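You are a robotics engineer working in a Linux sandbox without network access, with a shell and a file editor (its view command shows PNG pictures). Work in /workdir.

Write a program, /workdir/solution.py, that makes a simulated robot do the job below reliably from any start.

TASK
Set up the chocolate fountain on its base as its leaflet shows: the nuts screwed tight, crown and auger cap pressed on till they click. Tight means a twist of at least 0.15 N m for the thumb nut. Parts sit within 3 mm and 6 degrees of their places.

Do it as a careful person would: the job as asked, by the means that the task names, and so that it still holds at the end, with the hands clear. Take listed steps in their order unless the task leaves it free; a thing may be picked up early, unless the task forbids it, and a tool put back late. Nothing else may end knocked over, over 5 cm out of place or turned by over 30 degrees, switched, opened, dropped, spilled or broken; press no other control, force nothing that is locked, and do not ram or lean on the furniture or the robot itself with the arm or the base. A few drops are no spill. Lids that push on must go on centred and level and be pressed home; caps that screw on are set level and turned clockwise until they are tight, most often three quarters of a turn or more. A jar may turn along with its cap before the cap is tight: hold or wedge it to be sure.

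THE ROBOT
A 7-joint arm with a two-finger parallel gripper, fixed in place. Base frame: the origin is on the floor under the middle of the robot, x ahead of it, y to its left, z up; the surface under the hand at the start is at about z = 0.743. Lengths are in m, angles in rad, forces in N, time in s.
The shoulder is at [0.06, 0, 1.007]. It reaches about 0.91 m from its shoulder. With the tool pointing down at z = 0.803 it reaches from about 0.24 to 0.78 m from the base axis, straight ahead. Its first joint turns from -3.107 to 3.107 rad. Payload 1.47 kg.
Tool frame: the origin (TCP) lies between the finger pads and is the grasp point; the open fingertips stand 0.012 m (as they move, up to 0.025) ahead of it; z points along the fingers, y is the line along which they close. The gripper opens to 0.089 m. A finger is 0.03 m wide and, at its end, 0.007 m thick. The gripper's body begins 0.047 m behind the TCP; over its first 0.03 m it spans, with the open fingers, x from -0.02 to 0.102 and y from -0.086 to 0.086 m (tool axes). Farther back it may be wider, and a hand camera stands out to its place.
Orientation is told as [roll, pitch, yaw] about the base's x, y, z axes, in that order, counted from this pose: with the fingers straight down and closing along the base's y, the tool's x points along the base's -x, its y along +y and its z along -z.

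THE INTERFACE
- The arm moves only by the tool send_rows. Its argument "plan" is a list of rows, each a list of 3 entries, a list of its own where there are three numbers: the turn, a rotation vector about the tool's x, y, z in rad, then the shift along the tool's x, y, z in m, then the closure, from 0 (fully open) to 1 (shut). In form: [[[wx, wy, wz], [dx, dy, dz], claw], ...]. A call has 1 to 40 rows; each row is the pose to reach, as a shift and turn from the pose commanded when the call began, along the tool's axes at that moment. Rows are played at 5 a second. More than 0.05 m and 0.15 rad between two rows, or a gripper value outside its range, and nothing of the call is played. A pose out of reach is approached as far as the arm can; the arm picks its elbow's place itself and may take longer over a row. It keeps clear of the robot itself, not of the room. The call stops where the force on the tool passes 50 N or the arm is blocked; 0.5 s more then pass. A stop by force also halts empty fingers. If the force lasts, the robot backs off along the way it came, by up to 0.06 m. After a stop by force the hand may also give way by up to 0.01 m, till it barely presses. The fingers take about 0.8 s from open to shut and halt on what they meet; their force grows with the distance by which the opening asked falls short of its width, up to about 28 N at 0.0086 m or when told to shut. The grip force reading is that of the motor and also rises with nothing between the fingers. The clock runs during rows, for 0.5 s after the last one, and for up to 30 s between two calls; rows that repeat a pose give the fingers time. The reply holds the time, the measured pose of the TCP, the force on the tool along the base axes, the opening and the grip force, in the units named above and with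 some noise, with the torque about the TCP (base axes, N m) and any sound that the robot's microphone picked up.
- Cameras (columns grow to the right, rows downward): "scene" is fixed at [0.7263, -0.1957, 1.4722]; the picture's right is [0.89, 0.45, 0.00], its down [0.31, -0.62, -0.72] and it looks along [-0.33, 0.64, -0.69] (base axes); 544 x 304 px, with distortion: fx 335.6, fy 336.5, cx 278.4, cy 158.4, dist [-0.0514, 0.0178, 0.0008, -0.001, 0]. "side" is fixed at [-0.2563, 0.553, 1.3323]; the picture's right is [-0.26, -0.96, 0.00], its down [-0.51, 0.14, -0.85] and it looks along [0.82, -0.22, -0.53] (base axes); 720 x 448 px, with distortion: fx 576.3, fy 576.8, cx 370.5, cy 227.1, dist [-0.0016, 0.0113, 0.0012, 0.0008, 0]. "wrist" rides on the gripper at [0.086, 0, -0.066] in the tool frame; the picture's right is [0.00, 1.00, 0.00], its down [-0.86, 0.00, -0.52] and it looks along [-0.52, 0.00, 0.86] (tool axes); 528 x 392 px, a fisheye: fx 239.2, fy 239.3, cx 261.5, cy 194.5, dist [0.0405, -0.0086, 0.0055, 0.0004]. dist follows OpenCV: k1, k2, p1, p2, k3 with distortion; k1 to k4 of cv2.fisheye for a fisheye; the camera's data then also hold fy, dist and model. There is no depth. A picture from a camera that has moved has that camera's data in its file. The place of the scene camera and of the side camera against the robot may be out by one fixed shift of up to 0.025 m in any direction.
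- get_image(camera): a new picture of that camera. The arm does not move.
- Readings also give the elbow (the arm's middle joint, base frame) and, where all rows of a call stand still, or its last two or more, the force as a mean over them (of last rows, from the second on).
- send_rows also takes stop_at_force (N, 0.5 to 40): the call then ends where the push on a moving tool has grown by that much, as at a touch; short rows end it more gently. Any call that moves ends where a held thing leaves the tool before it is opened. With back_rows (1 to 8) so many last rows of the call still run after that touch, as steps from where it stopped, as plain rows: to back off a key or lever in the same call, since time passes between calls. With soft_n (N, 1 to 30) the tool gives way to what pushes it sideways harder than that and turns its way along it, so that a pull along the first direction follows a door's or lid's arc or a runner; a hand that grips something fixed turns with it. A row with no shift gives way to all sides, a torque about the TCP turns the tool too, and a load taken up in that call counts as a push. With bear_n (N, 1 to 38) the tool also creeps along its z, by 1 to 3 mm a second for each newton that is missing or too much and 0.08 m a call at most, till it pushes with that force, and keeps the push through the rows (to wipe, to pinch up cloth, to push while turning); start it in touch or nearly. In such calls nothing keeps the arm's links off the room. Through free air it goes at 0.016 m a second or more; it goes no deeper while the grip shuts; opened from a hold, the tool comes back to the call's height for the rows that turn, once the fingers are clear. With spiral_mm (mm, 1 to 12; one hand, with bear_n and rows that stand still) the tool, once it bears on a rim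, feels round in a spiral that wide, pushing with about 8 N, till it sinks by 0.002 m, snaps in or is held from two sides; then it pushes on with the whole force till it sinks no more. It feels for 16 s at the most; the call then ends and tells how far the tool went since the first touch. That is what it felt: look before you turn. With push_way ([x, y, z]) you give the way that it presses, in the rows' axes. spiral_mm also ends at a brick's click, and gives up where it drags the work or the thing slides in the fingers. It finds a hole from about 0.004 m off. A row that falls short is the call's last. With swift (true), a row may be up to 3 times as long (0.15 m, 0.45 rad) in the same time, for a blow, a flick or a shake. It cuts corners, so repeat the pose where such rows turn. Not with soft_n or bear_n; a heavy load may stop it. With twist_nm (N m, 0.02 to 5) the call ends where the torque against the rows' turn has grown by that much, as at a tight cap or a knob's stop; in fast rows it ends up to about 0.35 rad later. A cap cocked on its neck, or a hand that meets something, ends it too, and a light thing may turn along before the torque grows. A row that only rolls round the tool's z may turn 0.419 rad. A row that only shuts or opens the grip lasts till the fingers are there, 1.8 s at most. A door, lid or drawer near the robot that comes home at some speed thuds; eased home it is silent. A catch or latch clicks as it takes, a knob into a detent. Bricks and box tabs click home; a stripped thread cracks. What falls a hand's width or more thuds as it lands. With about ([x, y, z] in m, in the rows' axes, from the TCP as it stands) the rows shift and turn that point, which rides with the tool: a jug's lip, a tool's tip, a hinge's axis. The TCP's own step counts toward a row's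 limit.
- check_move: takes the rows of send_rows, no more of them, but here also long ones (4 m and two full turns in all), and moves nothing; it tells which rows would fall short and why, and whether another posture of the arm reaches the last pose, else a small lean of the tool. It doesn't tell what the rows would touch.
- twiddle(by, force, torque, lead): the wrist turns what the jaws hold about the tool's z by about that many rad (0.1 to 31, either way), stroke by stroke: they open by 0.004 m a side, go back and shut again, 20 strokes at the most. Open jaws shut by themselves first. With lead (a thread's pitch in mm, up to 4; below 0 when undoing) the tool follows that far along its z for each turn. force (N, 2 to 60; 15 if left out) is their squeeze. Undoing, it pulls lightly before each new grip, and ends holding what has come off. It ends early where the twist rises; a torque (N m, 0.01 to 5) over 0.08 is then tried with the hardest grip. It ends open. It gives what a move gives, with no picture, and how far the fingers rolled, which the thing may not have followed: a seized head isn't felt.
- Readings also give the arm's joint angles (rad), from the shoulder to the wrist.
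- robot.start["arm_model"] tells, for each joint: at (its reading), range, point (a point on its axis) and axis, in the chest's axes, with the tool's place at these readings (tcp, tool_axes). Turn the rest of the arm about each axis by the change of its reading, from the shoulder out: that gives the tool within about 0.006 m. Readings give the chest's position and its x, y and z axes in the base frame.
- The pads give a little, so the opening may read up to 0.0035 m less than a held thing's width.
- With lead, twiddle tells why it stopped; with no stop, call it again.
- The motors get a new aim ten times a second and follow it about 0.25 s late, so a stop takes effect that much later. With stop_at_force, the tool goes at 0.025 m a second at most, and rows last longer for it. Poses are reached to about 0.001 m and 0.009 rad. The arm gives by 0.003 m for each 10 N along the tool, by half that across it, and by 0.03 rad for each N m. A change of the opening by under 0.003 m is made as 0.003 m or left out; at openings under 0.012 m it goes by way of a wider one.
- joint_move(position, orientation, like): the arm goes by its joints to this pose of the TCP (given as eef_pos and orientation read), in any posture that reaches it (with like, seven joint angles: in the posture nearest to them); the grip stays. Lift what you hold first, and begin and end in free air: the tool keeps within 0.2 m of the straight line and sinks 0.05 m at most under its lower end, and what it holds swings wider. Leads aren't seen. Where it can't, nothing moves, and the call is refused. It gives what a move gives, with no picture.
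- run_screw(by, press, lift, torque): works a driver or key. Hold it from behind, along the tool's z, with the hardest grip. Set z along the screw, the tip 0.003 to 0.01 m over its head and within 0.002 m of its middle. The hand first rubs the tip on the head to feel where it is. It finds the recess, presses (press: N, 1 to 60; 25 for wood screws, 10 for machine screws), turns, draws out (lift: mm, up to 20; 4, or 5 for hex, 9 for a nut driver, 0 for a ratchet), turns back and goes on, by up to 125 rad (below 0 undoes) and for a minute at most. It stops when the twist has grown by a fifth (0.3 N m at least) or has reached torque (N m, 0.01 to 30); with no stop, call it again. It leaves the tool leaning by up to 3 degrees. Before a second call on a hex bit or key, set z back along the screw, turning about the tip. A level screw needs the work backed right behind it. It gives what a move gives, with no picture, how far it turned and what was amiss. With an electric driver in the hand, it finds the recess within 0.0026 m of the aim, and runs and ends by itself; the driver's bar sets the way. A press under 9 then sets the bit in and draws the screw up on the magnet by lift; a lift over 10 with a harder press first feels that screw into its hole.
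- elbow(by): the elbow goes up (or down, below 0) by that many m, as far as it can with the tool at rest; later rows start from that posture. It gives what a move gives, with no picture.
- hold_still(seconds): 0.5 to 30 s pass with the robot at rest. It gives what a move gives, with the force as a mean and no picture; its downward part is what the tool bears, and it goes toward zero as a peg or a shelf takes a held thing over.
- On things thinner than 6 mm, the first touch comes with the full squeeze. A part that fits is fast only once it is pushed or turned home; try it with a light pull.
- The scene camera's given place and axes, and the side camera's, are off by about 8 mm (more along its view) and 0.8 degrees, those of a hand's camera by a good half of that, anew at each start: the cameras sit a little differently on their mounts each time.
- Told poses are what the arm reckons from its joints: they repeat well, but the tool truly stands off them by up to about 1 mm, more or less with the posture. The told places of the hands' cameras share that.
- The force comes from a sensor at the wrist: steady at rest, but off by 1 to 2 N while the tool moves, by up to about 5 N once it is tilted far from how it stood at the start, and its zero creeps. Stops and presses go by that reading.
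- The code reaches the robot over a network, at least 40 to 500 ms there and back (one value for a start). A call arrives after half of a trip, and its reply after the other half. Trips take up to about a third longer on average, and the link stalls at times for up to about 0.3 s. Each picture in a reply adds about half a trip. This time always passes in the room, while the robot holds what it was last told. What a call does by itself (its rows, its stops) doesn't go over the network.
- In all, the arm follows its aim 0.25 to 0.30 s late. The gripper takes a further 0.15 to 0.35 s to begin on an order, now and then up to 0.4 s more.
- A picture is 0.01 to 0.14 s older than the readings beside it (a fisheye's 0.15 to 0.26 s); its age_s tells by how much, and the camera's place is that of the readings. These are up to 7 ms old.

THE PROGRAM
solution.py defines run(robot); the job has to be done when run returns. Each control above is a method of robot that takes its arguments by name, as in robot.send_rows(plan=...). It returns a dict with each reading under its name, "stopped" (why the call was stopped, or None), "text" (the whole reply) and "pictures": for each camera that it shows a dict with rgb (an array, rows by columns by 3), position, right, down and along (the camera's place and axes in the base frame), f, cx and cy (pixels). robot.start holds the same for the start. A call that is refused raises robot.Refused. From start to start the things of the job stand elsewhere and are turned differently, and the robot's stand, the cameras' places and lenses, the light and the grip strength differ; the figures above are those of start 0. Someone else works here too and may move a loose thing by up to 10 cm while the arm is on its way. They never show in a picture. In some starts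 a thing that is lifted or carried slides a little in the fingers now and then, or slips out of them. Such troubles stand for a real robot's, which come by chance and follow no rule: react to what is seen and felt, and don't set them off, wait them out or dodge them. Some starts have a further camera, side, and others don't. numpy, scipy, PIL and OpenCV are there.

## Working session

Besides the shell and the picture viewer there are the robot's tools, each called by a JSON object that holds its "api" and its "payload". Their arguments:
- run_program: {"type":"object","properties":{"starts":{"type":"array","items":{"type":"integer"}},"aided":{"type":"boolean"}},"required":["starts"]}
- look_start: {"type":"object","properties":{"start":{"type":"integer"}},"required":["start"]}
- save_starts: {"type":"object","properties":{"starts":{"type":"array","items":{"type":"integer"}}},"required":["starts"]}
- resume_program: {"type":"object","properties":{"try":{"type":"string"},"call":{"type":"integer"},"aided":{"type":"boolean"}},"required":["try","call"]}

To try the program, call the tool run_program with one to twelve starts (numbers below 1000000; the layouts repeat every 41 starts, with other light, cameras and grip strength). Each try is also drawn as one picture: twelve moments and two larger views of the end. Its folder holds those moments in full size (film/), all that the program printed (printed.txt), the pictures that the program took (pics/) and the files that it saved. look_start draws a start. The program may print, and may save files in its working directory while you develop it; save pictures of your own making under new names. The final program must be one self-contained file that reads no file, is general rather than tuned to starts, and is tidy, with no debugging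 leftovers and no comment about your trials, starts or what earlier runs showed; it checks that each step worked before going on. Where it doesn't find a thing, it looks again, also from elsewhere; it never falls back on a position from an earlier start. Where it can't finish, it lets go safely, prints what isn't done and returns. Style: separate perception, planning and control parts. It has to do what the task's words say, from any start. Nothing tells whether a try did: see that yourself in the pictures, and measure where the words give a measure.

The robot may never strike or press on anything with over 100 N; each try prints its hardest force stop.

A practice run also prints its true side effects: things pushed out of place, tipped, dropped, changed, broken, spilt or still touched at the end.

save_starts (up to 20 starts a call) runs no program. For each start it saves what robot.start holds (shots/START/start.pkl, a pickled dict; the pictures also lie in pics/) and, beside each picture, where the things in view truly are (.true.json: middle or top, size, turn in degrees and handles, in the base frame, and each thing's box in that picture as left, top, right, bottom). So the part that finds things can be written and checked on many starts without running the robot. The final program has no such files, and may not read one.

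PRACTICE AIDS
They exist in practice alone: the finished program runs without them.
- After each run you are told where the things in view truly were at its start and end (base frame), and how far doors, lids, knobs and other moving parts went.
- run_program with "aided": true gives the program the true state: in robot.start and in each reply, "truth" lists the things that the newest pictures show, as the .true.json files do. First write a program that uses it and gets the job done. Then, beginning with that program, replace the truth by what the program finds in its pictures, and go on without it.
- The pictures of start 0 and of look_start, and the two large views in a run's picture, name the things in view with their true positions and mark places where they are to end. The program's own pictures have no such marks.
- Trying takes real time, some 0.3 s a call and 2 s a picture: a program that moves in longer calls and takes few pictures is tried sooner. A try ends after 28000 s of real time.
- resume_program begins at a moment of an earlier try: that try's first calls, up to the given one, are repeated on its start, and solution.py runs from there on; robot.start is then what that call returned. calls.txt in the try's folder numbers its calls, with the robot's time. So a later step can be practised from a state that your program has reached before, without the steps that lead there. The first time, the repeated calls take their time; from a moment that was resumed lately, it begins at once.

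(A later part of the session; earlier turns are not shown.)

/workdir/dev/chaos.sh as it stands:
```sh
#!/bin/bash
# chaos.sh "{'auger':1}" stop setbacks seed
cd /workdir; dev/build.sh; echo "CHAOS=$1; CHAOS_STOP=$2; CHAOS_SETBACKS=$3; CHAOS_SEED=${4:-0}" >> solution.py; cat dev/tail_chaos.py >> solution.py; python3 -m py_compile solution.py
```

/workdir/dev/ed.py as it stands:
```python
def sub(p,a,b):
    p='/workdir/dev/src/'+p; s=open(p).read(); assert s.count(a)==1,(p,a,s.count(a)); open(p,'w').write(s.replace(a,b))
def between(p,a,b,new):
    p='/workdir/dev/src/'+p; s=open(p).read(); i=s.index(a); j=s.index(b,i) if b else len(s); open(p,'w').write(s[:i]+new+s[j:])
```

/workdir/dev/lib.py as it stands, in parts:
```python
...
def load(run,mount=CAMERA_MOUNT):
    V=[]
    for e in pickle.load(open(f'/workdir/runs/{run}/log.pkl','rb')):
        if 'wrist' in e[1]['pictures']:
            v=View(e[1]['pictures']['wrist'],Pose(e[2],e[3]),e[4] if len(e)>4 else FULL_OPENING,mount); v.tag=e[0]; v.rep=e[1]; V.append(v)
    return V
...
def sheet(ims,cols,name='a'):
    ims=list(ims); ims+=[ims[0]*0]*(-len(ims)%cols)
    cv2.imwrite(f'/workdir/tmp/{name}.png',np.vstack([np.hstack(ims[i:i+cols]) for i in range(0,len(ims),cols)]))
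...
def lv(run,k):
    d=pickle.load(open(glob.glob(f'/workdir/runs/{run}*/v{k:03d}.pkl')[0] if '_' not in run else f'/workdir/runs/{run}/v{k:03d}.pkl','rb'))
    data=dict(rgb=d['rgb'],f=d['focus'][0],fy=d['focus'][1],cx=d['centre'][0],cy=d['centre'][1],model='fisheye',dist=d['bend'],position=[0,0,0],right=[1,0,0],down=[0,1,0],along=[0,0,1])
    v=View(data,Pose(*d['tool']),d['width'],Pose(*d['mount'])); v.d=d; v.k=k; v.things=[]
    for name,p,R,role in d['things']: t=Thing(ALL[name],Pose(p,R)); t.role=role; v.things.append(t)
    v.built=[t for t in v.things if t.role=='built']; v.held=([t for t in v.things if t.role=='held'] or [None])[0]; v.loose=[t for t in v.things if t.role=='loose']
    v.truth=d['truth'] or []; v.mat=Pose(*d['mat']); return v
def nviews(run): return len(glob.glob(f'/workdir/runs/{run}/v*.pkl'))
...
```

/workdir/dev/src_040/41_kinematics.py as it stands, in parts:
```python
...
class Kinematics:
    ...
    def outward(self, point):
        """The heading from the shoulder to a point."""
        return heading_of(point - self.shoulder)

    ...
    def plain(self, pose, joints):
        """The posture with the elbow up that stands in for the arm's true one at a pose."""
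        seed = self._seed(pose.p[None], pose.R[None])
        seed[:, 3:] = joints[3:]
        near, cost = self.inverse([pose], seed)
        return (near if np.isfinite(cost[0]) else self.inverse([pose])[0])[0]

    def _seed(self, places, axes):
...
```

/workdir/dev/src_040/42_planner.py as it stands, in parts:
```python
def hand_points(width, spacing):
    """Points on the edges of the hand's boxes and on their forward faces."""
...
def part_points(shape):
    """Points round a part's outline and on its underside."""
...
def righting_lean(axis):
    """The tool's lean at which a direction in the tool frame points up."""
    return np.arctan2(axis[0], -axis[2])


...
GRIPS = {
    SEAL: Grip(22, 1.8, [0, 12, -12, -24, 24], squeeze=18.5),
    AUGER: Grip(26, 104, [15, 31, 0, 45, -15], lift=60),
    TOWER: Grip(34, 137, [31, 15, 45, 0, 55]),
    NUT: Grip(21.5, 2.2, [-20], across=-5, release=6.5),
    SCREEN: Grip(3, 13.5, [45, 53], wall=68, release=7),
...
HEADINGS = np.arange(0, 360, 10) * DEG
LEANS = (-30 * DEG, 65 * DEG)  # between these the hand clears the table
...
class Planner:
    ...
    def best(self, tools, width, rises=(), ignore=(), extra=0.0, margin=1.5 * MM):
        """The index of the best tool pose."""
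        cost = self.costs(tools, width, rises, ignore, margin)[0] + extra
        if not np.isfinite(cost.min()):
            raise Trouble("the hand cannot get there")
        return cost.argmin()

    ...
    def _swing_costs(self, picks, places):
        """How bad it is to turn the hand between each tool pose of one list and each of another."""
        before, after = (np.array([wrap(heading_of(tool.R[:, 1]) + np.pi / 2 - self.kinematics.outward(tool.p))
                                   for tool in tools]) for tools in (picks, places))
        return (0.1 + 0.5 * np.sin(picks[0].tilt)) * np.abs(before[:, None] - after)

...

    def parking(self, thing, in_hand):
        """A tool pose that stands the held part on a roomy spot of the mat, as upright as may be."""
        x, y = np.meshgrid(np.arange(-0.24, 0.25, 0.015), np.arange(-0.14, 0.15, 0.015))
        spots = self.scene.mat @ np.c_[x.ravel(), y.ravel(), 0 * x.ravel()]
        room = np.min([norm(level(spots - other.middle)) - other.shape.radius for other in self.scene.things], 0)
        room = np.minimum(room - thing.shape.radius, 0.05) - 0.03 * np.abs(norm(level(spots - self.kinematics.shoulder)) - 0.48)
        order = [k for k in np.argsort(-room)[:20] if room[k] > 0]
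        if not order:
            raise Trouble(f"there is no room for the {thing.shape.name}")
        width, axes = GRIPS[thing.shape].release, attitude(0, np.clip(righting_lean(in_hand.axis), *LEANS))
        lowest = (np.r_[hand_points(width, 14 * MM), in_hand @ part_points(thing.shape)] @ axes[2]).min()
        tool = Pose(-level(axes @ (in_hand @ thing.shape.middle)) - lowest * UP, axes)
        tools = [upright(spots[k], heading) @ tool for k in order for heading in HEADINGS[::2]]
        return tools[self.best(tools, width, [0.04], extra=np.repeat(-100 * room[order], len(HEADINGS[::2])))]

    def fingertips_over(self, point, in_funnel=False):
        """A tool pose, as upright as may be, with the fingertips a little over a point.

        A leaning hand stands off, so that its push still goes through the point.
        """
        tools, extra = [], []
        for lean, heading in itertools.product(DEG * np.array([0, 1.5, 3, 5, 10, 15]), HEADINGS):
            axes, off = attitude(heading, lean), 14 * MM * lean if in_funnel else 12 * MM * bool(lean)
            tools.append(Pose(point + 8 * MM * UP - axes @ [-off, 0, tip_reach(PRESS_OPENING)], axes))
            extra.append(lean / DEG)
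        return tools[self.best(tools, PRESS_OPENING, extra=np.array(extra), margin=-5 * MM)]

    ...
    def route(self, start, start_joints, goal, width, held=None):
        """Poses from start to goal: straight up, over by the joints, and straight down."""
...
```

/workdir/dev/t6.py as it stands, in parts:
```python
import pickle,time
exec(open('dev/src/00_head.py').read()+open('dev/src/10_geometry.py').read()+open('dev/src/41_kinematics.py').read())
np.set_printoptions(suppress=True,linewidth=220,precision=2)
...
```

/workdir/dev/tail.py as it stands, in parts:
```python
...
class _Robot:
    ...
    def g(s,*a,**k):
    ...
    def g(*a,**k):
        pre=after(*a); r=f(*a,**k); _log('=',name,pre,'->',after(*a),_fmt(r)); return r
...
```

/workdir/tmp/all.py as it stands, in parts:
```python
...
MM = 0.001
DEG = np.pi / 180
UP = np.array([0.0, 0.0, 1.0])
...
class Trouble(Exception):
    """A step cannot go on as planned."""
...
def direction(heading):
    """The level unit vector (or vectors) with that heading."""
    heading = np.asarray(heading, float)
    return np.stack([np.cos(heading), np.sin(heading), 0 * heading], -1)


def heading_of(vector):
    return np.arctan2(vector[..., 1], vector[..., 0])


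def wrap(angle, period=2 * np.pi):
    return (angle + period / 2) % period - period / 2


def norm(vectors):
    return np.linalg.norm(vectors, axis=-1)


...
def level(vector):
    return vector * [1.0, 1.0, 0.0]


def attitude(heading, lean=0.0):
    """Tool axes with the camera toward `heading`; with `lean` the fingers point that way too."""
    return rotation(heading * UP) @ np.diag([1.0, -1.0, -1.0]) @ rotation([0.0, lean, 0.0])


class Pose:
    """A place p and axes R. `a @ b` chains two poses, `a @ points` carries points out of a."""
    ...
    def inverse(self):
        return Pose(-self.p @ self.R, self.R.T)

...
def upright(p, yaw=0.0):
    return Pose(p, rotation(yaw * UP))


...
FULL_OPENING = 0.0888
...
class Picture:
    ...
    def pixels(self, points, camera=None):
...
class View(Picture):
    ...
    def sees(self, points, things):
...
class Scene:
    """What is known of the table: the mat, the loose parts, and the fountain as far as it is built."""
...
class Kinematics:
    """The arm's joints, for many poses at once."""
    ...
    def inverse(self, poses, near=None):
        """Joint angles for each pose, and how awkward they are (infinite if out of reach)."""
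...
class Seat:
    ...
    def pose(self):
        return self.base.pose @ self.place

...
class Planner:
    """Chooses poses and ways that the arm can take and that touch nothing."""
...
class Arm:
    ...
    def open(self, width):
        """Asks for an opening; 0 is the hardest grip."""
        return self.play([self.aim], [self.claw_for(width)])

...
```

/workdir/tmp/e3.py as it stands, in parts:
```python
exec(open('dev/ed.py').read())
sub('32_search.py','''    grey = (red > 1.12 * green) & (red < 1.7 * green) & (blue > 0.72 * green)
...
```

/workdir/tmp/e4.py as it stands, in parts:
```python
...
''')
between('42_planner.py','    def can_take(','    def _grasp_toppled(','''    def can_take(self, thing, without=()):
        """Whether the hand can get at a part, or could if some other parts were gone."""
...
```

```bash
cd /workdir && cat dev/src/32_search.py dev/src/34_tracking.py
```

```text
def has_colour(colour, relative):
    """Which colours, told as multiples of the mat's, are a part's red, dark or white."""
    red, green, blue = np.moveaxis(relative, -1, 0)
    if colour == "red":
        return (red > 2.3 * green) & (green > 0.15) & (green < 1.2) & (red > 0.9)
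    grey = (red > 1.12 * green) & (red < 1.7 * green) & (blue > 0.72 * green) & (blue < 1.25 * green)
    return grey & ((green < 0.9) if colour == "dark" else (green > 1.2))


def colour_of_mat(mat, views):
    spots = mat @ np.array([(x, y, 0) for x in np.linspace(-0.25, 0.25, 30) for y in np.linspace(-0.16, 0.16, 20)])
    colours = np.concatenate([sample(view.rgb, view.pixels(spots[view.sees(spots, [])])) for view in views])
    return np.median(colours[is_blue(colours)], 0)


class TopView:
    """Views laid onto level planes. What truly lies in a plane is at one place in all of them."""

    CELL = 1.25 * MM

    def __init__(self, views, frame, size, mat_colour, hiding=()):
        x, y = np.meshgrid(*(np.arange(-length / 2, length / 2, self.CELL) for length in size))
        self.ground = frame @ np.stack([x, y, 0 * x], -1)
        self.views, self.frame, self.size, self.mat_colour = views, frame, size, mat_colour
        self.hiding, self.layers = hiding, {}

    def behind(self, things):
        """The same, but where things hide a place in a view, that view does not count."""
        return TopView(self.views, self.frame, self.size, self.mat_colour, things)

    def _layer(self, height):
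        if height not in self.layers:
            plane = self.ground + height * UP
            self.layers[height] = []
            for view in self.views:
                coarse = plane[::6, ::6]
                seen = view.sees(coarse.reshape(-1, 3), self.hiding).reshape(coarse.shape[:2])
                sight = view.camera.p - coarse
                weight = seen * np.clip(sight[..., 2], 0, None) ** 2 / np.maximum(norm(sight), 0.2) ** 4
                weight = cv2.resize(weight.astype(np.float32), plane.shape[1::-1])
                self.layers[height].append((sample(view.rgb, view.pixels(plane)), weight))
        return self.layers[height]

    def _blend(self, height, measure):
        layer = self._layer(height)
        return sum(measure(image) * weight for image, weight in layer) / (sum(weight for _, weight in layer) + 1)

    @staticmethod
    def _edge_ways(image):
        """Edge directions as complex numbers of twice the angle, so that opposite ways agree."""
        image = image.astype(np.float32)
        gradient = cv2.Sobel(image, -1, 1, 0) + 1j * cv2.Sobel(image, -1, 0, 1)
        doubled = (gradient ** 2).mean(2)
        return doubled / (np.abs(doubled) + 40 ** 2)

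    def _ring_score(self, radius, height):
        reach = int(radius / self.CELL) + 4
        offsets = np.arange(-reach, reach + 1) + 1j * np.arange(-reach, reach + 1)[:, None]
        band = np.exp(-(np.abs(offsets) - radius / self.CELL) ** 2)
        kernel = band * np.exp(2j * np.angle(offsets)) / band.sum()
        ways = self._blend(height, self._edge_ways)
        return sum(cv2.filter2D(part(ways).astype(np.float32), -1, part(kernel), borderType=cv2.BORDER_CONSTANT)
                   for part in (np.real, np.imag))

    def _spot_score(self, colour, radius, height):
        def measure(image):
            relative = image / self.mat_colour
            darkness = np.clip(1.5 - 1.3 * relative[..., 1], 0, 1) if colour == "dark" else 1
            return has_colour(colour, relative) * darkness

        share = self._blend(height, measure).astype(np.float32)
        inner, outer = (cv2.GaussianBlur(share, (0, 0), scale * radius / self.CELL) for scale in (0.7, 2.5))
        return inner - outer

    def candidates(self, shape, taken, count):
        """The likeliest places of a part, away from the things already found."""
        heights = shape.marks[:, 1] - shape.bottom
        score = np.mean([self._spot_score(shape.colour, radius, height) if shape.colour
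                         else self._ring_score(radius, height)
                         for radius, height in zip(shape.marks[:, 0], heights)], 0)
        for thing in taken:
            score[crowds(thing, shape, self.ground)] = -1
        for _ in range(count):
            place = self.ground.reshape(-1, 3)[score.argmax()]
            if score.max() < 0.08:
                return
            yield place - shape.bottom * UP
            score[norm(self.ground - place) < 12 * MM] = -1

    def lying_augers(self, height, taken, count):
        """The likeliest middles and headings of the auger on its side, where its blade is a row of stripes."""
        offsets = self.CELL * (np.arange(-56, 57) + 1j * np.arange(-56, 57)[:, None])
        free = np.ones(self.ground.shape[:2], np.float32)
        for thing in taken:
            free[norm(level(self.ground - thing.pose.p)) < 1.15 * footprint(thing.shape)] = 0

        def stripes(image, heading):
            shade = np.log(image[..., 0] + np.float32(20))
            ripple = free * np.tanh((shade - cv2.GaussianBlur(shade, (0, 0), 0.4 * Flight.PITCH / self.CELL)) / 0.1)
            local = offsets * np.exp(-1j * heading)
            bar = (np.abs(local.real) < (Flight.TOP - Flight.BOTTOM) / 2) & (np.abs(local.imag) < 0.6 * Flight.RADIUS)
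            return np.hypot(*(cv2.filter2D(ripple, -1, bar * wave(2 * np.pi * local.real / Flight.PITCH),
                                           borderType=cv2.BORDER_CONSTANT) for wave in (np.cos, np.sin)))

        headings = np.arange(0, 180, 5) * DEG
        scores = [self._blend(height, lambda image: stripes(image, heading)) for heading in headings]
        score, best = np.max(scores, 0).ravel(), np.argmax(scores, 0).ravel()
        places = self.ground.reshape(-1, 3) + height * UP
        for _ in range(count):
            k = score.argmax()
            yield places[k], self.frame.yaw + headings[best[k]]
            score[norm(places - places[k]) < 0.04] = -1

    def margin(self, point):
        """How far a point is inside the outline of the area."""
        return (self.size / 2 - np.abs(self.frame.inverse() @ point)[:2]).min()


def footprint(shape):
    """The radius within which no other part can stand."""
    return {BASE: 0.072, TOWER: 0.026}.get(shape, 0.9 * shape.radius)


def crowds(thing, shape, places):
    """At which places a thing leaves no room for a part. A small one may lie inside the crumb screen."""
    gap = norm(level(places - thing.middle))
    if thing.shape is SCREEN and shape in SMALL:
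        return np.abs(gap - SCREEN.radius) < 0.5 * footprint(shape)
    return gap < footprint(thing.shape) + 0.5 * footprint(shape)


def ring_round(thing, view, radius):
    """Points on a circle round a part's middle that faces the camera."""
    return Pose(thing.middle, view.camera.R) @ circle(radius, 0)[0]


def colour_share(thing, views, others, mat_colour):
    """How much of a part's marked face, or of a toppled part's middle, shows its colour.

    A white one may be in the shade. A dark one must be darker than what is round it.
    """
    face = thing.pose @ np.concatenate([circle(*mark)[0] for mark in thing.shape.marks])
    colour, hits = thing.shape.colour, [[False]]
    for view in views:
        points = ring_round(thing, view, 4.5 * MM) if thing.toppled else face
        colours = sample(view.rgb, view.pixels(points[view.sees(points, others)]))
        ground = np.percentile(sample(view.rgb, view.pixels(ring_round(thing, view, 0.02)))[:, 1], 60)
        shade = np.clip(ground / mat_colour[1], 0.5, 1) if colour == "white" else 1
        hits.append(has_colour(colour, colours / mat_colour / shade) & (colour != "dark" or colours[:, 1] < 0.8 * ground))
    return np.concatenate(hits).mean()


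def contrast_share(thing, views, others):
    """How far round a small part the ground is darker than it, if it is white, or else lighter."""
    hits = [[False]]
    for view in views:
        inner = ring_round(thing, view, 6 * MM)
        outer = ring_round(thing, view, np.hypot(thing.shape.radius, thing.shape.middle[2]) + 3 * MM)
        seen = view.sees(inner, others)
        if seen.mean() > 0.5:
            part, ground = (sample(view.rgb, view.pixels(ring)) + 8.0 for ring in (inner[seen], outer))
            ratios = ground / np.median(part, 0)
            hits.append((1 / ratios if thing.shape.colour == "white" else ratios).max(1) > 1.3)
    return np.concatenate(hits).mean()


def fit_among(thing, poses, views, others, spread):
    """Fits a thing from each of several first guesses, and keeps the best."""
    results = []
    for pose in poses:
        thing.pose = pose
        share = fit([thing], views, others, spread, Pose(thing.middle), rounds=1, tries=300) if len(poses) > 1 else 1
        results.append((share, thing.pose))
    thing.pose = max(results, key=lambda result: result[0])[1]
    return fit([thing], views, others, spread, Pose(thing.middle))


def fit_rest(thing, views, others, share, floor):
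    """Tries the other ways in which a small part may lie on a floor of that height.

    A tilted one has to fit clearly better.
    """
    def merit(share, pose):
        return share - 0.07 * min(pose.tilt / (20 * DEG), 1), share, pose

    shape, results = thing.shape, [merit(share, thing.pose)]
    for tilt in shape.rests:
        turns = [rotation(tilt * way) for way in direction(np.arange(0, 360, 30 if 0 < tilt < np.pi else 360) * DEG)]
        other, middle = Thing(shape, thing.pose), level(thing.middle) + (floor + shape.depth(tilt)) * UP
        share = fit_among(other, [Pose(middle - R @ shape.middle, R) for R in turns], views, others,
                          [2 * MM, 2 * MM, 2 * MM, 8 * DEG, 8 * DEG, 8 * DEG])
        results.append(merit(share, other.pose))
    _, share, thing.pose = max(results, key=lambda result: result[0])
    return share


def orient_cap(cap, views, others):
    """Turns a fitted cap end for end if it is seen to lie the other way: one end has a boss with a hole."""
    def evidence(pose):
        facing = [view for view in views if pose.axis @ unit(pose.p - view.camera.p) > 0.35]
        share = fit([Thing(CAP_BOSS, pose)], facing, others, [0.6 * MM] * 3 + [0] * 3, rounds=1, tries=100)
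        return share - 0.38 * bool(facing)

    reversed_ = cap.pose.turned(np.pi * cap.pose.R[:, 0], cap.pose @ (14.7 * MM * UP))
    if evidence(reversed_) > evidence(cap.pose):
        fit_among(cap, [reversed_], views, others, [1 * MM] * 3 + [3 * DEG] * 3)


def nearest_views(views, point, others=(), count=4):
    seeing = [view for view in views if view.sees(point[None], others)[0]]
    return sorted(seeing, key=lambda view: norm(view.camera.p - point))[:count]


def fit_turn(things, views, others, reach=np.pi, handicap=0.0):
    """Finds how parts that are not round are turned about the first one's axis.

    They are looked for within `reach` either way. Any turn away has to beat the handicap.
    """
    start, shape = things[0].pose, things[0].shape
    step = 18 * DEG if shape is AUGER else 5 * DEG
    count = round(min(reach, shape.period / 2) / step)
    results = []
    for k in range(-count, count + 1):
        carry(things, start @ upright([0, 0, 0], k * step))
        share = fit(things, views, others, [0.3 * MM, 0.3 * MM, 0, 0, 0, step / 3], things[0].pose,
                    telling=True, rounds=1, tries=100)
        results.append((share - handicap * bool(k), things[0].pose))
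    carry(things, max(results, key=lambda result: result[0])[1])


def settle(thing, views, others):
    """Fits a part that stands on the table, starting from its rough place."""
    shape = thing.shape
    lean = 8 * DEG if shape in (SEAL, NUT) else 3 * DEG if shape is CAP else 0 if shape in (BASE, AUGER) else 1 * DEG
    lift = 0.5 * MM if shape in (BASE, AUGER) else 1.2 * MM
    share = fit_among(thing, [thing.pose], views, others, [2.5 * MM, 2.5 * MM, lift, lean, lean, 0])
    if shape.period and share > 0.2:
        fit_turn([thing], views, others)
        share = fit_among(thing, [thing.pose], views, others, [1 * MM, 1 * MM, lift, lean, lean, 2 * MM / shape.radius])
    return share


def fit_lying_auger(thing, views, others, reach=1):
    """Its blade fits either way round and however far it is screwed along itself, so that is tried out for its ends.

    `reach` is the number of turns either way.
    """
    reversed_ = thing.pose.turned(np.pi * thing.pose.R[:, 0], thing.middle)
    poses = [pose @ upright(turn * Flight.PITCH * UP, 2 * np.pi * turn)
             for pose in (thing.pose, reversed_) for turn in np.linspace(-reach, reach, 20 * reach + 1)]
    return fit_among(thing, poses, views, others, [0.5 * MM] * 3 + [0.5 * DEG] * 3)


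def find_lying_auger(views, on_mat, in_bowl, things):
    """A list with the auger, if it is seen on its side in one of two top views. It may lie aslant."""
    guesses = [*on_mat.lying_augers(Flight.RADIUS, things, 3), *in_bowl.lying_augers(Flight.RADIUS + 6 * MM, [], 3)]
    found = []
    for middle, heading in guesses:
        near = nearest_views(views, middle, things)
        axes = [rotation((heading + DEG * aside) * UP) @ rotation([0, DEG * tilt, 0])
                for aside in (-16, -8, 0, 8, 16) for tilt in (82, 90, 98)]
        poses = [pose for R in axes for pose in spun(Pose(middle - R @ AUGER.middle, R), DEG * np.arange(0, 360, 90))]
        thing = Thing(AUGER, poses[0])
        if fit_among(thing, poses, near, things, [3 * MM, 3 * MM, 2.5 * MM, 2.5 * DEG, 2.5 * DEG, 3 * DEG]) > 0.2:
            thing.share = fit_lying_auger(thing, near, things, 3)
            found.append(thing)
    return [thing for thing in sorted(found, key=lambda thing: -thing.share)[:1] if thing.share > 0.3]


def examine(shape, place, views, others, mat_colour):
    """Fits a part at a place where it may be. Its share tells how well that went."""
    thing = Thing(shape, Pose(place))
    near = nearest_views(views, place + shape.top * UP, others)
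    share = settle(thing, near, others)
    if shape in SMALL and colour_share(thing, near, others, mat_colour) > 0.3:
        share = fit_rest(thing, near, others, share, place[2] - 1 * MM)
        share *= np.clip((contrast_share(thing, near, others) - 0.45) / 0.3, 0, 1)
    if shape.colour:
        share *= min(1, colour_share(thing, near, others, mat_colour) / 0.6)
    if shape is CAP:
        orient_cap(thing, near, others)
    thing.share = share
    return thing


def detect(wanted, views, top_view, known, floor=()):
    """Finds the wanted shapes (a list, with repeats) among the known things. Best fits go first.

    `floor` are further things, on which the parts may stand. There, and beside the mat, a fit has to be better.
    """
    def spare(thing):
        least = 0.24 if thing.shape is BASE else 0.35 if thing.shape in SMALL and not thing.toppled else 0.3
        return thing.share - least - (0.1 if floor else np.clip(4 * (BORDER - top_view.margin(thing.middle)), 0, 0.2))

    found = []
    for group in ([BASE], [TOWER], [SCREEN], TIERS + [CROWN], [AUGER], SMALL):
        others = known + found + list(floor)
        top_view = top_view.behind([thing for thing in others if thing.shape.top > 0.02])
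        options = [examine(shape, place, views, others, top_view.mat_colour) for shape in group if shape in wanted
                   for place in top_view.candidates(shape, known + found, 3 + len(group) // 2 + wanted.count(shape))]
        for thing in sorted(options, key=spare, reverse=True):
            free = (not any(crowds(other, thing.shape, thing.middle) for other in known + found)
                    and all(other.distance(thing.middle) > 2.5 * MM for other in floor))
            if spare(thing) > 0 and free and sum(other.shape is thing.shape for other in found) < wanted.count(thing.shape):
                found.append(thing)
    return found


def refit(thing, views, others, mat_colour):
    """Fits a loose part to close views; tells whether the last of them still shows it there."""
    shape, before = thing.shape, thing.pose
    lean = 4 * DEG if shape in (SEAL, NUT) else 0.3 * DEG if shape is AUGER and not thing.toppled else 1.5 * DEG
    spread = [1.5 * MM, 1.5 * MM, 0.7 * MM, lean, lean, lean * thing.toppled]
    share = fit_among(thing, [before], views, others, spread)
    if shape in SMALL and (share < max(0.8 * thing.share, 0.6) or thing.pose.tilt > 8 * DEG):
        fit_rest(thing, views, others, share, (before @ shape.middle)[2] - shape.depth(before.tilt))
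    if shape is CAP:
        orient_cap(thing, views, others)
    elif shape is AUGER and thing.toppled:
        fit_lying_auger(thing, views, others)
    elif shape.period:
        fit_turn([thing], views, others, handicap=0.02)
        fit_among(thing, [thing.pose], views, others, spread[:5] + [1 * MM / shape.radius])
    share = fit([Thing(shape, thing.pose)], views[-1:], others, [0.3 * MM] * 3 + [0] * 3, rounds=1, tries=30)
    if shape in SMALL:
        share *= min(1, 0.6 + colour_share(thing, views[-1:], others, mat_colour))
    there = share >= max(0.3 if shape in SMALL else 0.22, 0.5 * thing.share)
    thing.pose, thing.share = (thing.pose, share) if there else (before, 0.0)
    return there


def is_gone(thing, view, others):
    """Whether a view shows the place of a part, but not the part."""
    spread = [1.5 * MM, 1.5 * MM, 0.7 * MM, 0, 0, 0]
    return view.shows(thing, others) and fit([Thing(thing.shape, thing.pose)], [view], others, spread, tries=200) < 0.2


def fit_held(thing, view):
    """Fits a part between the pads, where it may have slid, swung or spun; gives the share that fits."""
    closing, pinch = view.tool.R[:, 1], view.tool @ [0, 0, tip_reach(view.width) - 6 * MM]
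    rock = (1.5 if thing.shape is SCREEN else 0.3) * DEG  # a thin wall can stand askew between the pads

    def fit_from(pose, slide, swing, spin=0.0):
        thing.pose = pose
        sideways = unit(np.cross(closing, pose.axis))
        frame = Pose(pinch, np.c_[sideways, np.cross(pose.axis, sideways), pose.axis])
        return fit([thing], [view], [], [slide, 0.2 * MM, slide, rock, swing, spin], frame), thing.pose

    start, handicap = thing.pose, 0.14 if thing.shape in SMALL else 0.06
    results = [(0.0, fit_from(start, 0.5 * MM, 0.8 * DEG)), (handicap, fit_from(start, 4 * MM, 7 * DEG))]
    if max(share for _, (share, _) in results) < 0.85 * thing.share:
        results += [(2 * handicap, fit_from(start.turned(swing * DEG * closing, pinch), 4 * MM, 5 * DEG))
                    for swing in (-36, -24, -12, 12, 24, 36)]
    thing.share, thing.pose = max(results, key=lambda result: result[1][0] - result[0])[1]
    if thing.shape is TOWER:
        fit_turn([thing], [view], [], 40 * DEG, handicap=0.05)
        thing.share = fit_from(thing.pose, 0.5 * MM, 0.5 * DEG, 1 * DEG)[0]
    return thing.share


def fit_fountain(built, views, others, shift=1 * MM, turn=0.0):
    """Fits the base with all that is on it; with `turn`, it is looked for that far either way.

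    Once the studs are covered, its turn neither shows nor matters.
    """
    studs_show = all(thing.shape is not SCREEN for thing in built)
    if shift > 1 * MM:
        base = Thing(BASE, built[0].pose)
        fit([base], views, others + built[1:], [shift, shift, 0.3 * MM, 0, 0, 0])
        carry(built, base.pose)
    if turn and studs_show:
        fit_turn(built, views, others, turn)
    return fit(built, views, others, [1 * MM, 1 * MM, 0.3 * MM, 0, 0, (2.5 if turn else 1.5) * DEG * studs_show])


def fit_seated(thing, seat, views, others, mat_colour):
    """Fits a part that was put on its seat, or that has clearly stayed too high over it.

    The seal may hang askew anywhere on its shaft.
    """
    shape, results = thing.shape, []
    for rise in np.arange(0, 22 if shape is SEAL else 13, 3) * MM:
        lean = 10 * DEG if shape is SEAL and rise else min(2 * DEG, 1.5 * MM / shape.radius, 3 * MM / shape.top)
        share = fit_among(thing, [seat.shifted(rise * UP)], views, others, [0.5 * MM, 0.5 * MM, 1 * MM, lean, lean, 0])
        results.append((share - 0.04 * bool(rise), share, thing.pose))
    _, thing.share, thing.pose = max(results, key=lambda result: result[0])
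    if shape.colour:
        thing.share *= min(1, colour_share(thing, views, others, mat_colour) / 0.4)
    return thing.share
```

```bash
cd /workdir && cat > tmp/e1.py <<'EOF'
exec(open('dev/lib.py').read())
exec(open('tmp/w1.py').read().split('\nif __name__')[0]) if False else None
ims=[]
for run,name in (('035_start200','smallest tier'),('035_start203','fountain crown'),('035_start218','smallest tier')):
    N=nviews(run); last=None; got=[]
    for k in range(N-1,N-30,-1):
        v=lv(run,k)
        for t in v.truth:
            if t['name']==name:
                if last is None: last=t; print(run,t['centre'],t['tilt'],t.get('foot_top_z'),'base',v.built[0].pose.p*1e3, 'mat', (v.mat.inverse()@np.array(t['centre']))*1e3)
                c=np.array(t['centre'])
                if v.sees(c[None],[])[0]: got.append((norm(v.camera.p-c),k,v,c))
    got.sort(key=lambda g:g[0])
    for d,k,v,c in got[:1]+got[3:4]+got[7:8]+got[11:12]:
        u=v.pixels(c[None])[0]; h=55; s=300/(2*h); M=np.array([[s,0,-(u[0]-h)*s],[0,s,-(u[1]-h)*s]])
        ims.append(cv2.warpAffine(v.rgb[...,::-1],M,(300,300),flags=cv2.INTER_CUBIC))
    while len(ims)%4: ims.append(ims[0]*0)
sheet(ims,4)
EOF
python3 tmp/e1.py
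```

```text
035_start200 [0.499, 0.351, 0.853] 73 [0.81, 0.895] base [496.72 425.   814.95] mat [ 59.65  26.04 110.  ]
035_start203 [0.42, 0.4, 0.769] 76 [0.731, 0.808] base [496.23 427.3  813.87] mat [-35.86  24.83  26.  ]
035_start218 [0.447, 0.249, 0.85] 172 [0.832, 0.869] base [493.77 328.98 814.96] mat [ 35.01 -32.85 107.  ]
```

View /workdir/tmp/a.png

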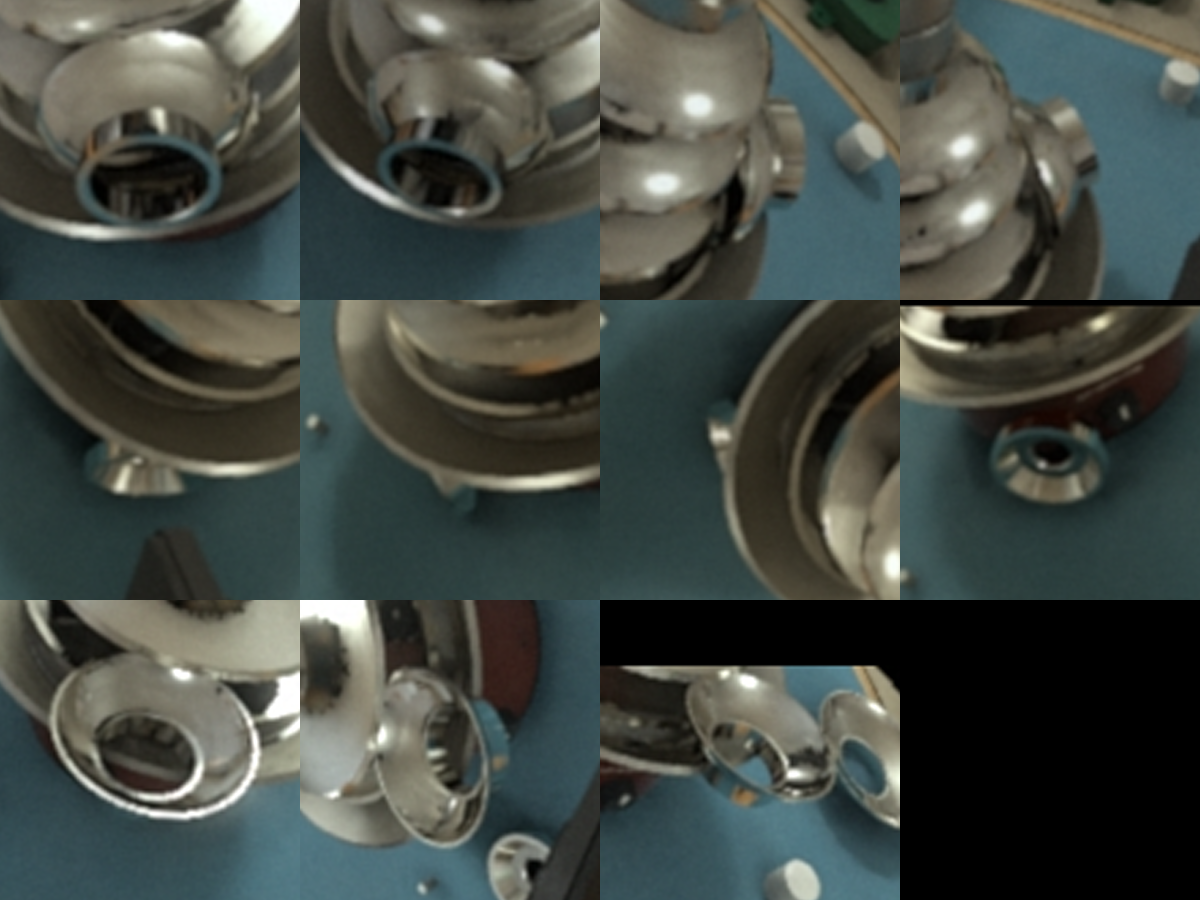

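```bash
cd /workdir && cat > tmp/e2.py <<'EOF'
exec(open('dev/ed.py').read())
sub('41_kinematics.py','''        return (near if np.isfinite(cost[0]) else self.inverse([pose])[0])[0]
''','''        plain = (near if np.isfinite(cost[0]) else self.inverse([pose])[0])[0]
        plain[6] = joints[6] + wrap(plain[6] - joints[6])
        return plain
''')
between('42_planner.py','    def parking(self','    def fingertips_over','''    def parking(self, thing, in_hand):
        """A tool pose that stands the held part on a roomy spot of the mat near by, as upright as may be.

        A leaning hand should not point back at the robot: the arm falls short of such poses.
        """
        x, y = np.meshgrid(np.arange(-0.24, 0.25, 0.015), np.arange(-0.14, 0.15, 0.015))
        spots = self.scene.mat @ np.c_[x.ravel(), y.ravel(), 0 * x.ravel()]
        room = np.min([norm(level(spots - other.middle)) - other.shape.radius for other in self.scene.things], 0)
        room = np.minimum(room - thing.shape.radius, 0.05)
        merit = (100 * room - 3 * np.abs(norm(level(spots - self.kinematics.shoulder)) - 0.48)
                 - 2 * norm(level(spots - thing.middle)))
        order = [k for k in np.argsort(-merit)[:30] if room[k] > 2 * MM]
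        if not order:
            raise Trouble(f"there is no room for the {thing.shape.name}")
        width, axes = GRIPS[thing.shape].release, attitude(0, np.clip(righting_lean(in_hand.axis), *LEANS))
        lowest = (np.r_[hand_points(width, 14 * MM), in_hand @ part_points(thing.shape)] @ axes[2]).min()
        tool = Pose(-level(axes @ (in_hand @ thing.shape.middle)) - lowest * UP, axes)
        tools = [upright(spots[k], heading) @ tool for k in order for heading in HEADINGS[::2]]
        extra = self._swing_costs([thing.pose @ in_hand.inverse()], tools)[0] - np.repeat(merit[order], len(HEADINGS[::2]))
        extra += [4 * max(-tool.axis @ direction(self.kinematics.outward(tool.p)) - 0.3, 0) for tool in tools]
        return tools[self.best(tools, width, [0.04], extra=extra)]

''')
EOF
cat dev/ed.py; python3 tmp/e2.py && grep -n -A3 "def fingertips_over" dev/src/42_planner.py | head; grep -n "put_down" runs/03[5-9]_*/log.txt | grep '> put' | head -30 | sed 's/  */ /g'
```

```text
def sub(p,a,b):
    p='/workdir/dev/src/'+p; s=open(p).read(); assert s.count(a)==1,(p,a,s.count(a)); open(p,'w').write(s.replace(a,b))
def between(p,a,b,new):
    p='/workdir/dev/src/'+p; s=open(p).read(); i=s.index(a); j=s.index(b,i) if b else len(s); open(p,'w').write(s[:i]+new+s[j:])
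311:    def fingertips_over(self, point, in_funnel=False):
312-        """A tool pose, as upright as may be, with the fingertips a little over a point.
313-
314-        A leaning hand stands off, so that its push still goes through the point.
runs/035_start200/log.txt:157: 100 196.9 > put_down
runs/035_start200/log.txt:1200: 703 1696.8 > put_down
runs/035_start203/log.txt:97: 49 101.6 > put_down
runs/035_start203/log.txt:713: 390 874.9 > put_down
runs/035_start203/log.txt:784: 424 948.4 > put_down
runs/035_start203/log.txt:852: 457 1023.5 > put_down
runs/035_start203/log.txt:1594: 849 1832.3 > put_down
runs/035_start206/log.txt:133: 64 132.9 > put_down
runs/035_start206/log.txt:849: 485 1062.0 > put_down
runs/035_start206/log.txt:919: 520 1135.4 > put_down
runs/035_start206/log.txt:1830:1022 2141.4 > put_down
runs/035_start206/log.txt:2020:1143 2326.4 > put_down
runs/035_start206/log.txt:2219:1271 2518.4 > put_down
runs/035_start206/log.txt:2345:1346 2634.5 > put_down
runs/035_start209/log.txt:97: 49 113.6 > put_down
runs/035_start212/log.txt:138: 76 197.7 > put_down
runs/035_start212/log.txt:215: 112 290.0 > put_down
runs/035_start212/log.txt:259: 133 340.1 > put_down
runs/035_start212/log.txt:305: 154 394.5 > put_down
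runs/035_start212/log.txt:346: 172 428.6 > put_down
runs/035_start212/log.txt:389: 192 471.9 > put_down
runs/035_start212/log.txt:509: 255 659.6 > put_down
runs/035_start212/log.txt:550: 273 696.3 > put_down
runs/035_start212/log.txt:591: 291 733.6 > put_down
runs/035_start212/log.txt:632: 309 772.2 > put_down
runs/035_start212/log.txt:673: 327 812.0 > put_down
runs/035_start212/log.txt:755: 366 903.9 > put_down
runs/035_start212/log.txt:797: 385 946.0 > put_down
runs/035_start212/log.txt:839: 404 983.2 > put_down
runs/035_start212/log.txt:881: 423 1027.7 > put_down
```

```bash
cd /workdir && cat > tmp/pk.py <<'EOF'
exec(open('dev/lib.py').read())
import re
s0=pickle.load(open('shots/0/start.pkl','rb'))
for f in sorted(glob.glob('runs/03[5689]_*/log.txt')+glob.glob('runs/040_*/log.txt')):
    run=f.split('/')[1]; L=open(f).read().split('\n'); k=None; cnt=0
    for i,l in enumerate(L):
        m=re.search(r' view (\d+)',l)
        if m: k=int(m[1])
        if '> put_down' in l and cnt<3:
            v=lv(run,k)
            if not v.held: continue
            cnt+=1
            K=Kinematics(s0); sc=Scene(); sc.mat=v.mat; sc.built=v.built; sc.loose=v.loose; P=Planner(K,sc)
            ih=v.tool.inverse()@v.held.pose; t=time.time()
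            try: T=P.parking(v.held,ih); j,c=K.inverse([T]); d='%s h%d/%d j %s'%(np.round(T.p*1e3),(heading_of(T.R[:,1])+np.pi/2)/DEG,np.arccos(abs(T.R[2,2]))/DEG,np.round(j[0],1))
            except Trouble as e: d=str(e)
            print(run[:3],run[9:],v.held.shape.name[:8],np.round(v.tool.p[:2]*1e3),'h%d'%((heading_of(v.tool.R[:,1])+np.pi/2)/DEG),'old',L[i+1].split('travel')[-1][:34],'new',d,'%.1fs'%(time.time()-t))
EOF
python3 tmp/pk.py 2>&1 | sed 's/  */ /g' | head -50
```

```text
035 200 shaft se [496. 274.] h88 old P[285.8 339.4 792.3]h180/29 None new [355. 257. 772.] h119/28 j [ 0.5 0.2 0. 2.5 0.9 0.7 -2.3] 0.5s
035 200 large ti [495. 280.] h88 old P[208.5 458.8 831.6]h200/65 None new [260. 420. 812.] h140/65 j [ 0.7 0.5 0. 2.1 1.2 1.3 -2.6] 0.3s
035 203 shaft se [496. 274.] h88 old P[276. 544.8 790.6]h60/1 None new [339. 269. 771.] h100/0 j [ 0.8 0.1 0. 2.5 -0. 0.5 -1. ] 0.5s
035 203 thumb nu [414. 221.] h251 old 391 879.5 . send 18 [453.6 1 new [448. 146. 773.] h-80/29 j [0.2 0.2 0. 2.4 0.9 0.7 0.8] 0.4s
035 203 thumb nu [431. 186.] h127 old P[438.5 131.5 788. ]h100/65 None new [439. 131. 768.] h100/65 j [-0.2 0.5 0. 2.2 1.1 1.3 -2.8] 0.4s
035 206 shaft se [586. 250.] h80 old P[406.9 505.7 793.5]h200/12 None new [396. 516. 773.] h119/11 j [ 0.9 0.7 0. 1.7 0.3 0.7 -1.4] 0.5s
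035 206 thumb nu [802. 127.] h58 old P[451.2 217.6 794.2]h100/65 None new [451. 218. 774.] h100/65 j [ 0.1 0.5 0. 2.2 1.3 1.2 -2.7] 0.3s
035 206 thumb nu [442. 242.] h121 old P[447.6 238. 791.4]h-80/49 None new [455. 225. 771.] h140/48 j [ 0.2 0.6 0. 1.8 0.7 1.3 -2.6] 0.4s
035 209 shaft se [ 428. -185.] h32 old P[507.3 141.1 788.8]h20/0 None new [507. 141. 769.] h79/0 j [ 0.3 0.3 0. 2.2 -0. 0.6 -1.1] 0.5s
035 212 shaft se [ 428. -185.] h32 old P[521.3 139.6 792.3]h160/12 None new [520. 139. 772.] h79/11 j [ 0.3 0.3 0. 2.3 0.4 0.5 -1.5] 0.4s
035 212 crown [395. -82.] h200 old P[385.3 -40.4 795. ]h120/10 None new [370. -55. 775.] h220/10 j [-0.1 -0. 0. 2.7 -0.2 0.6 2.5] 0.3s
035 212 crown [384. -38.] h269 old P[370.3 -40.8 796.9]h120/25 None new [370. -54. 777.] h260/24 j [ 0. -0. 0. 2.7 -0.7 0.7 2.4] 0.3s
035 215 crown [486. 285.] h-29 old P[452. 253.2 798.4]h260/25 None new [461. 264. 778.] h-40/24 j [ 0.7 0.3 0. 2.2 -0.8 0.6 2.1] 0.4s
035 221 shaft se [610. 209.] h75 old P[489.2 194.4 792.4]h0/30 None new [479. 206. 772.] h79/29 j [ 0.6 0.6 0. 1.9 -0.4 1.1 -0.5] 0.5s
035 221 tower [498. 478.] h138 old P[473.7 535.1 930.4]h-20/31 None new [469. 521. 910.] h140/31 j [ 0.7 0.8 0. 1.1 0.5 1.4 -1.9] 0.3s
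035 221 auger [487. 390.] h186 old P[478.5 194. 895.3]h160/15 None new [479. 194. 875.] h160/15 j [ 0.4 0.2 0. 2. 0.2 1.1 -2.5] 0.5s
038 206 auger ca [494. 108.] h262 old P[486.3 245.2 797.7]h160/65 new [457. 237. 774.] h-80/65 j [ 0.9 0.9 0. 1.6 -0.7 1.6 2.7] 0.3s
038 206 auger ca [461. 253.] h159 old P[478.8 247.9 792.7]h160/65 new [479. 244. 773.] h140/65 j [ 0.2 0.9 0. 1.5 0.8 1.6 -2.6] 0.5s
039 82 auger ca [398. 360.] h174 old P[240. 449.9 794. ]h200/65 new [399. 325. 774.] h140/65 j [ 0.4 0.8 0. 1.8 0.9 1.5 -2.6] 0.4s
039 82 auger ca [219. 445.] h190 old P[245.1 451.8 795.5]h200/65 new [235. 450. 774.] h160/65 j [ 0.8 0.8 0. 1.8 1. 1.4 -2.6] 0.3s
039 82 auger ca [242. 450.] h19 old P[243.4 451.3 794. ]h200/65 new [290. 421. 774.] h-20/65 j [ 1.5 0.7 0. 2. -1.1 1.3 2.6] 0.3s
039 84 shaft se [502. 282.] h88 old P[388.8 532.5 790.1]h100/1 new [421. 138. 770.] h79/0 j [ 0.4 0.1 0. 2.5 -0. 0.5 -1. ] 0.5s
039 84 shaft se [501. 282.] h88 old P[423.2 147.5 791.6]h260/19 new [423. 127. 772.] h100/19 j [ 0.2 0.1 0. 2.5 0.7 0.5 -2.1] 0.5s
040 82 auger ca [417. 357.] h-20 old P[240. 450. 798.1]h200/65 new [395. 353. 775.] h-59/65 j [ 1.2 0.9 0. 1.5 -0.8 1.6 2.6] 0.4s
```

```bash
cd /workdir && python3 - <<'EOF'
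exec(open('dev/ed.py').read())
sub('42_planner.py',"room = np.minimum(room - thing.shape.radius, 0.05)\n","room = np.minimum(room - thing.shape.radius, 0.045 + 0.3 * thing.shape.top)\n")
EOF
python3 tmp/pk.py 2>&1 | sed 's/  */ /g' | grep -E 'tower|auger \[|Error|room' | head; cat > tmp/pl.py <<'EOF'
exec(open('dev/lib.py').read())
s0=pickle.load(open('shots/0/start.pkl','rb')); K=Kinematics(s0)
v=lv('039_start87',0); sc=Scene(); sc.mat=v.mat; sc.unknown=.18; P=Planner(K,sc)
start=Pose([.3883,-.0518,1.0783],np.diag([-1.,1,-1])); j=np.array([0.6,-0.6,-0.5,2.2,-0.3,1.5,-3.0])
print(K.plain(start,j))
poses=P.route(start,j,v.tool,FULL_OPENING); print(len(poses),[int((heading_of(p.R[:,1])+np.pi/2)/DEG) for p in poses])
EOF
python3 tmp/pl.py; dev/chaos.sh "{'shaft seal':.25,'auger':.08,'tower':.0,'thumb nut':.1,'crumb screen':.1,'largest tier':.05,'large tier':.05,'crown':.15,'auger cap':.6}" 13 7 1
```

```text
035 221 tower [498. 478.] h138 old P[473.7 535.1 930.4]h-20/31 None new [511. 563. 910.] h119/31 j [ 0.7 0.9 0. 1. 0.6 1.2 -1.5] 0.3s
035 221 auger [487. 390.] h186 old P[478.5 194. 895.3]h160/15 None new [479. 194. 875.] h160/15 j [ 0.4 0.2 0. 2. 0.2 1.1 -2.5] 0.5s
[-0.16 -0.5   0.    2.19  0.    1.45 -3.3 ]
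24 [180, 180, 173, 166, 159, 152, 145, 139, 132, 126, 119, 113, 106, 99, 92, 85, 78, 71, 65, 59, 53, 48, 48, 48]
2661 solution.py
```

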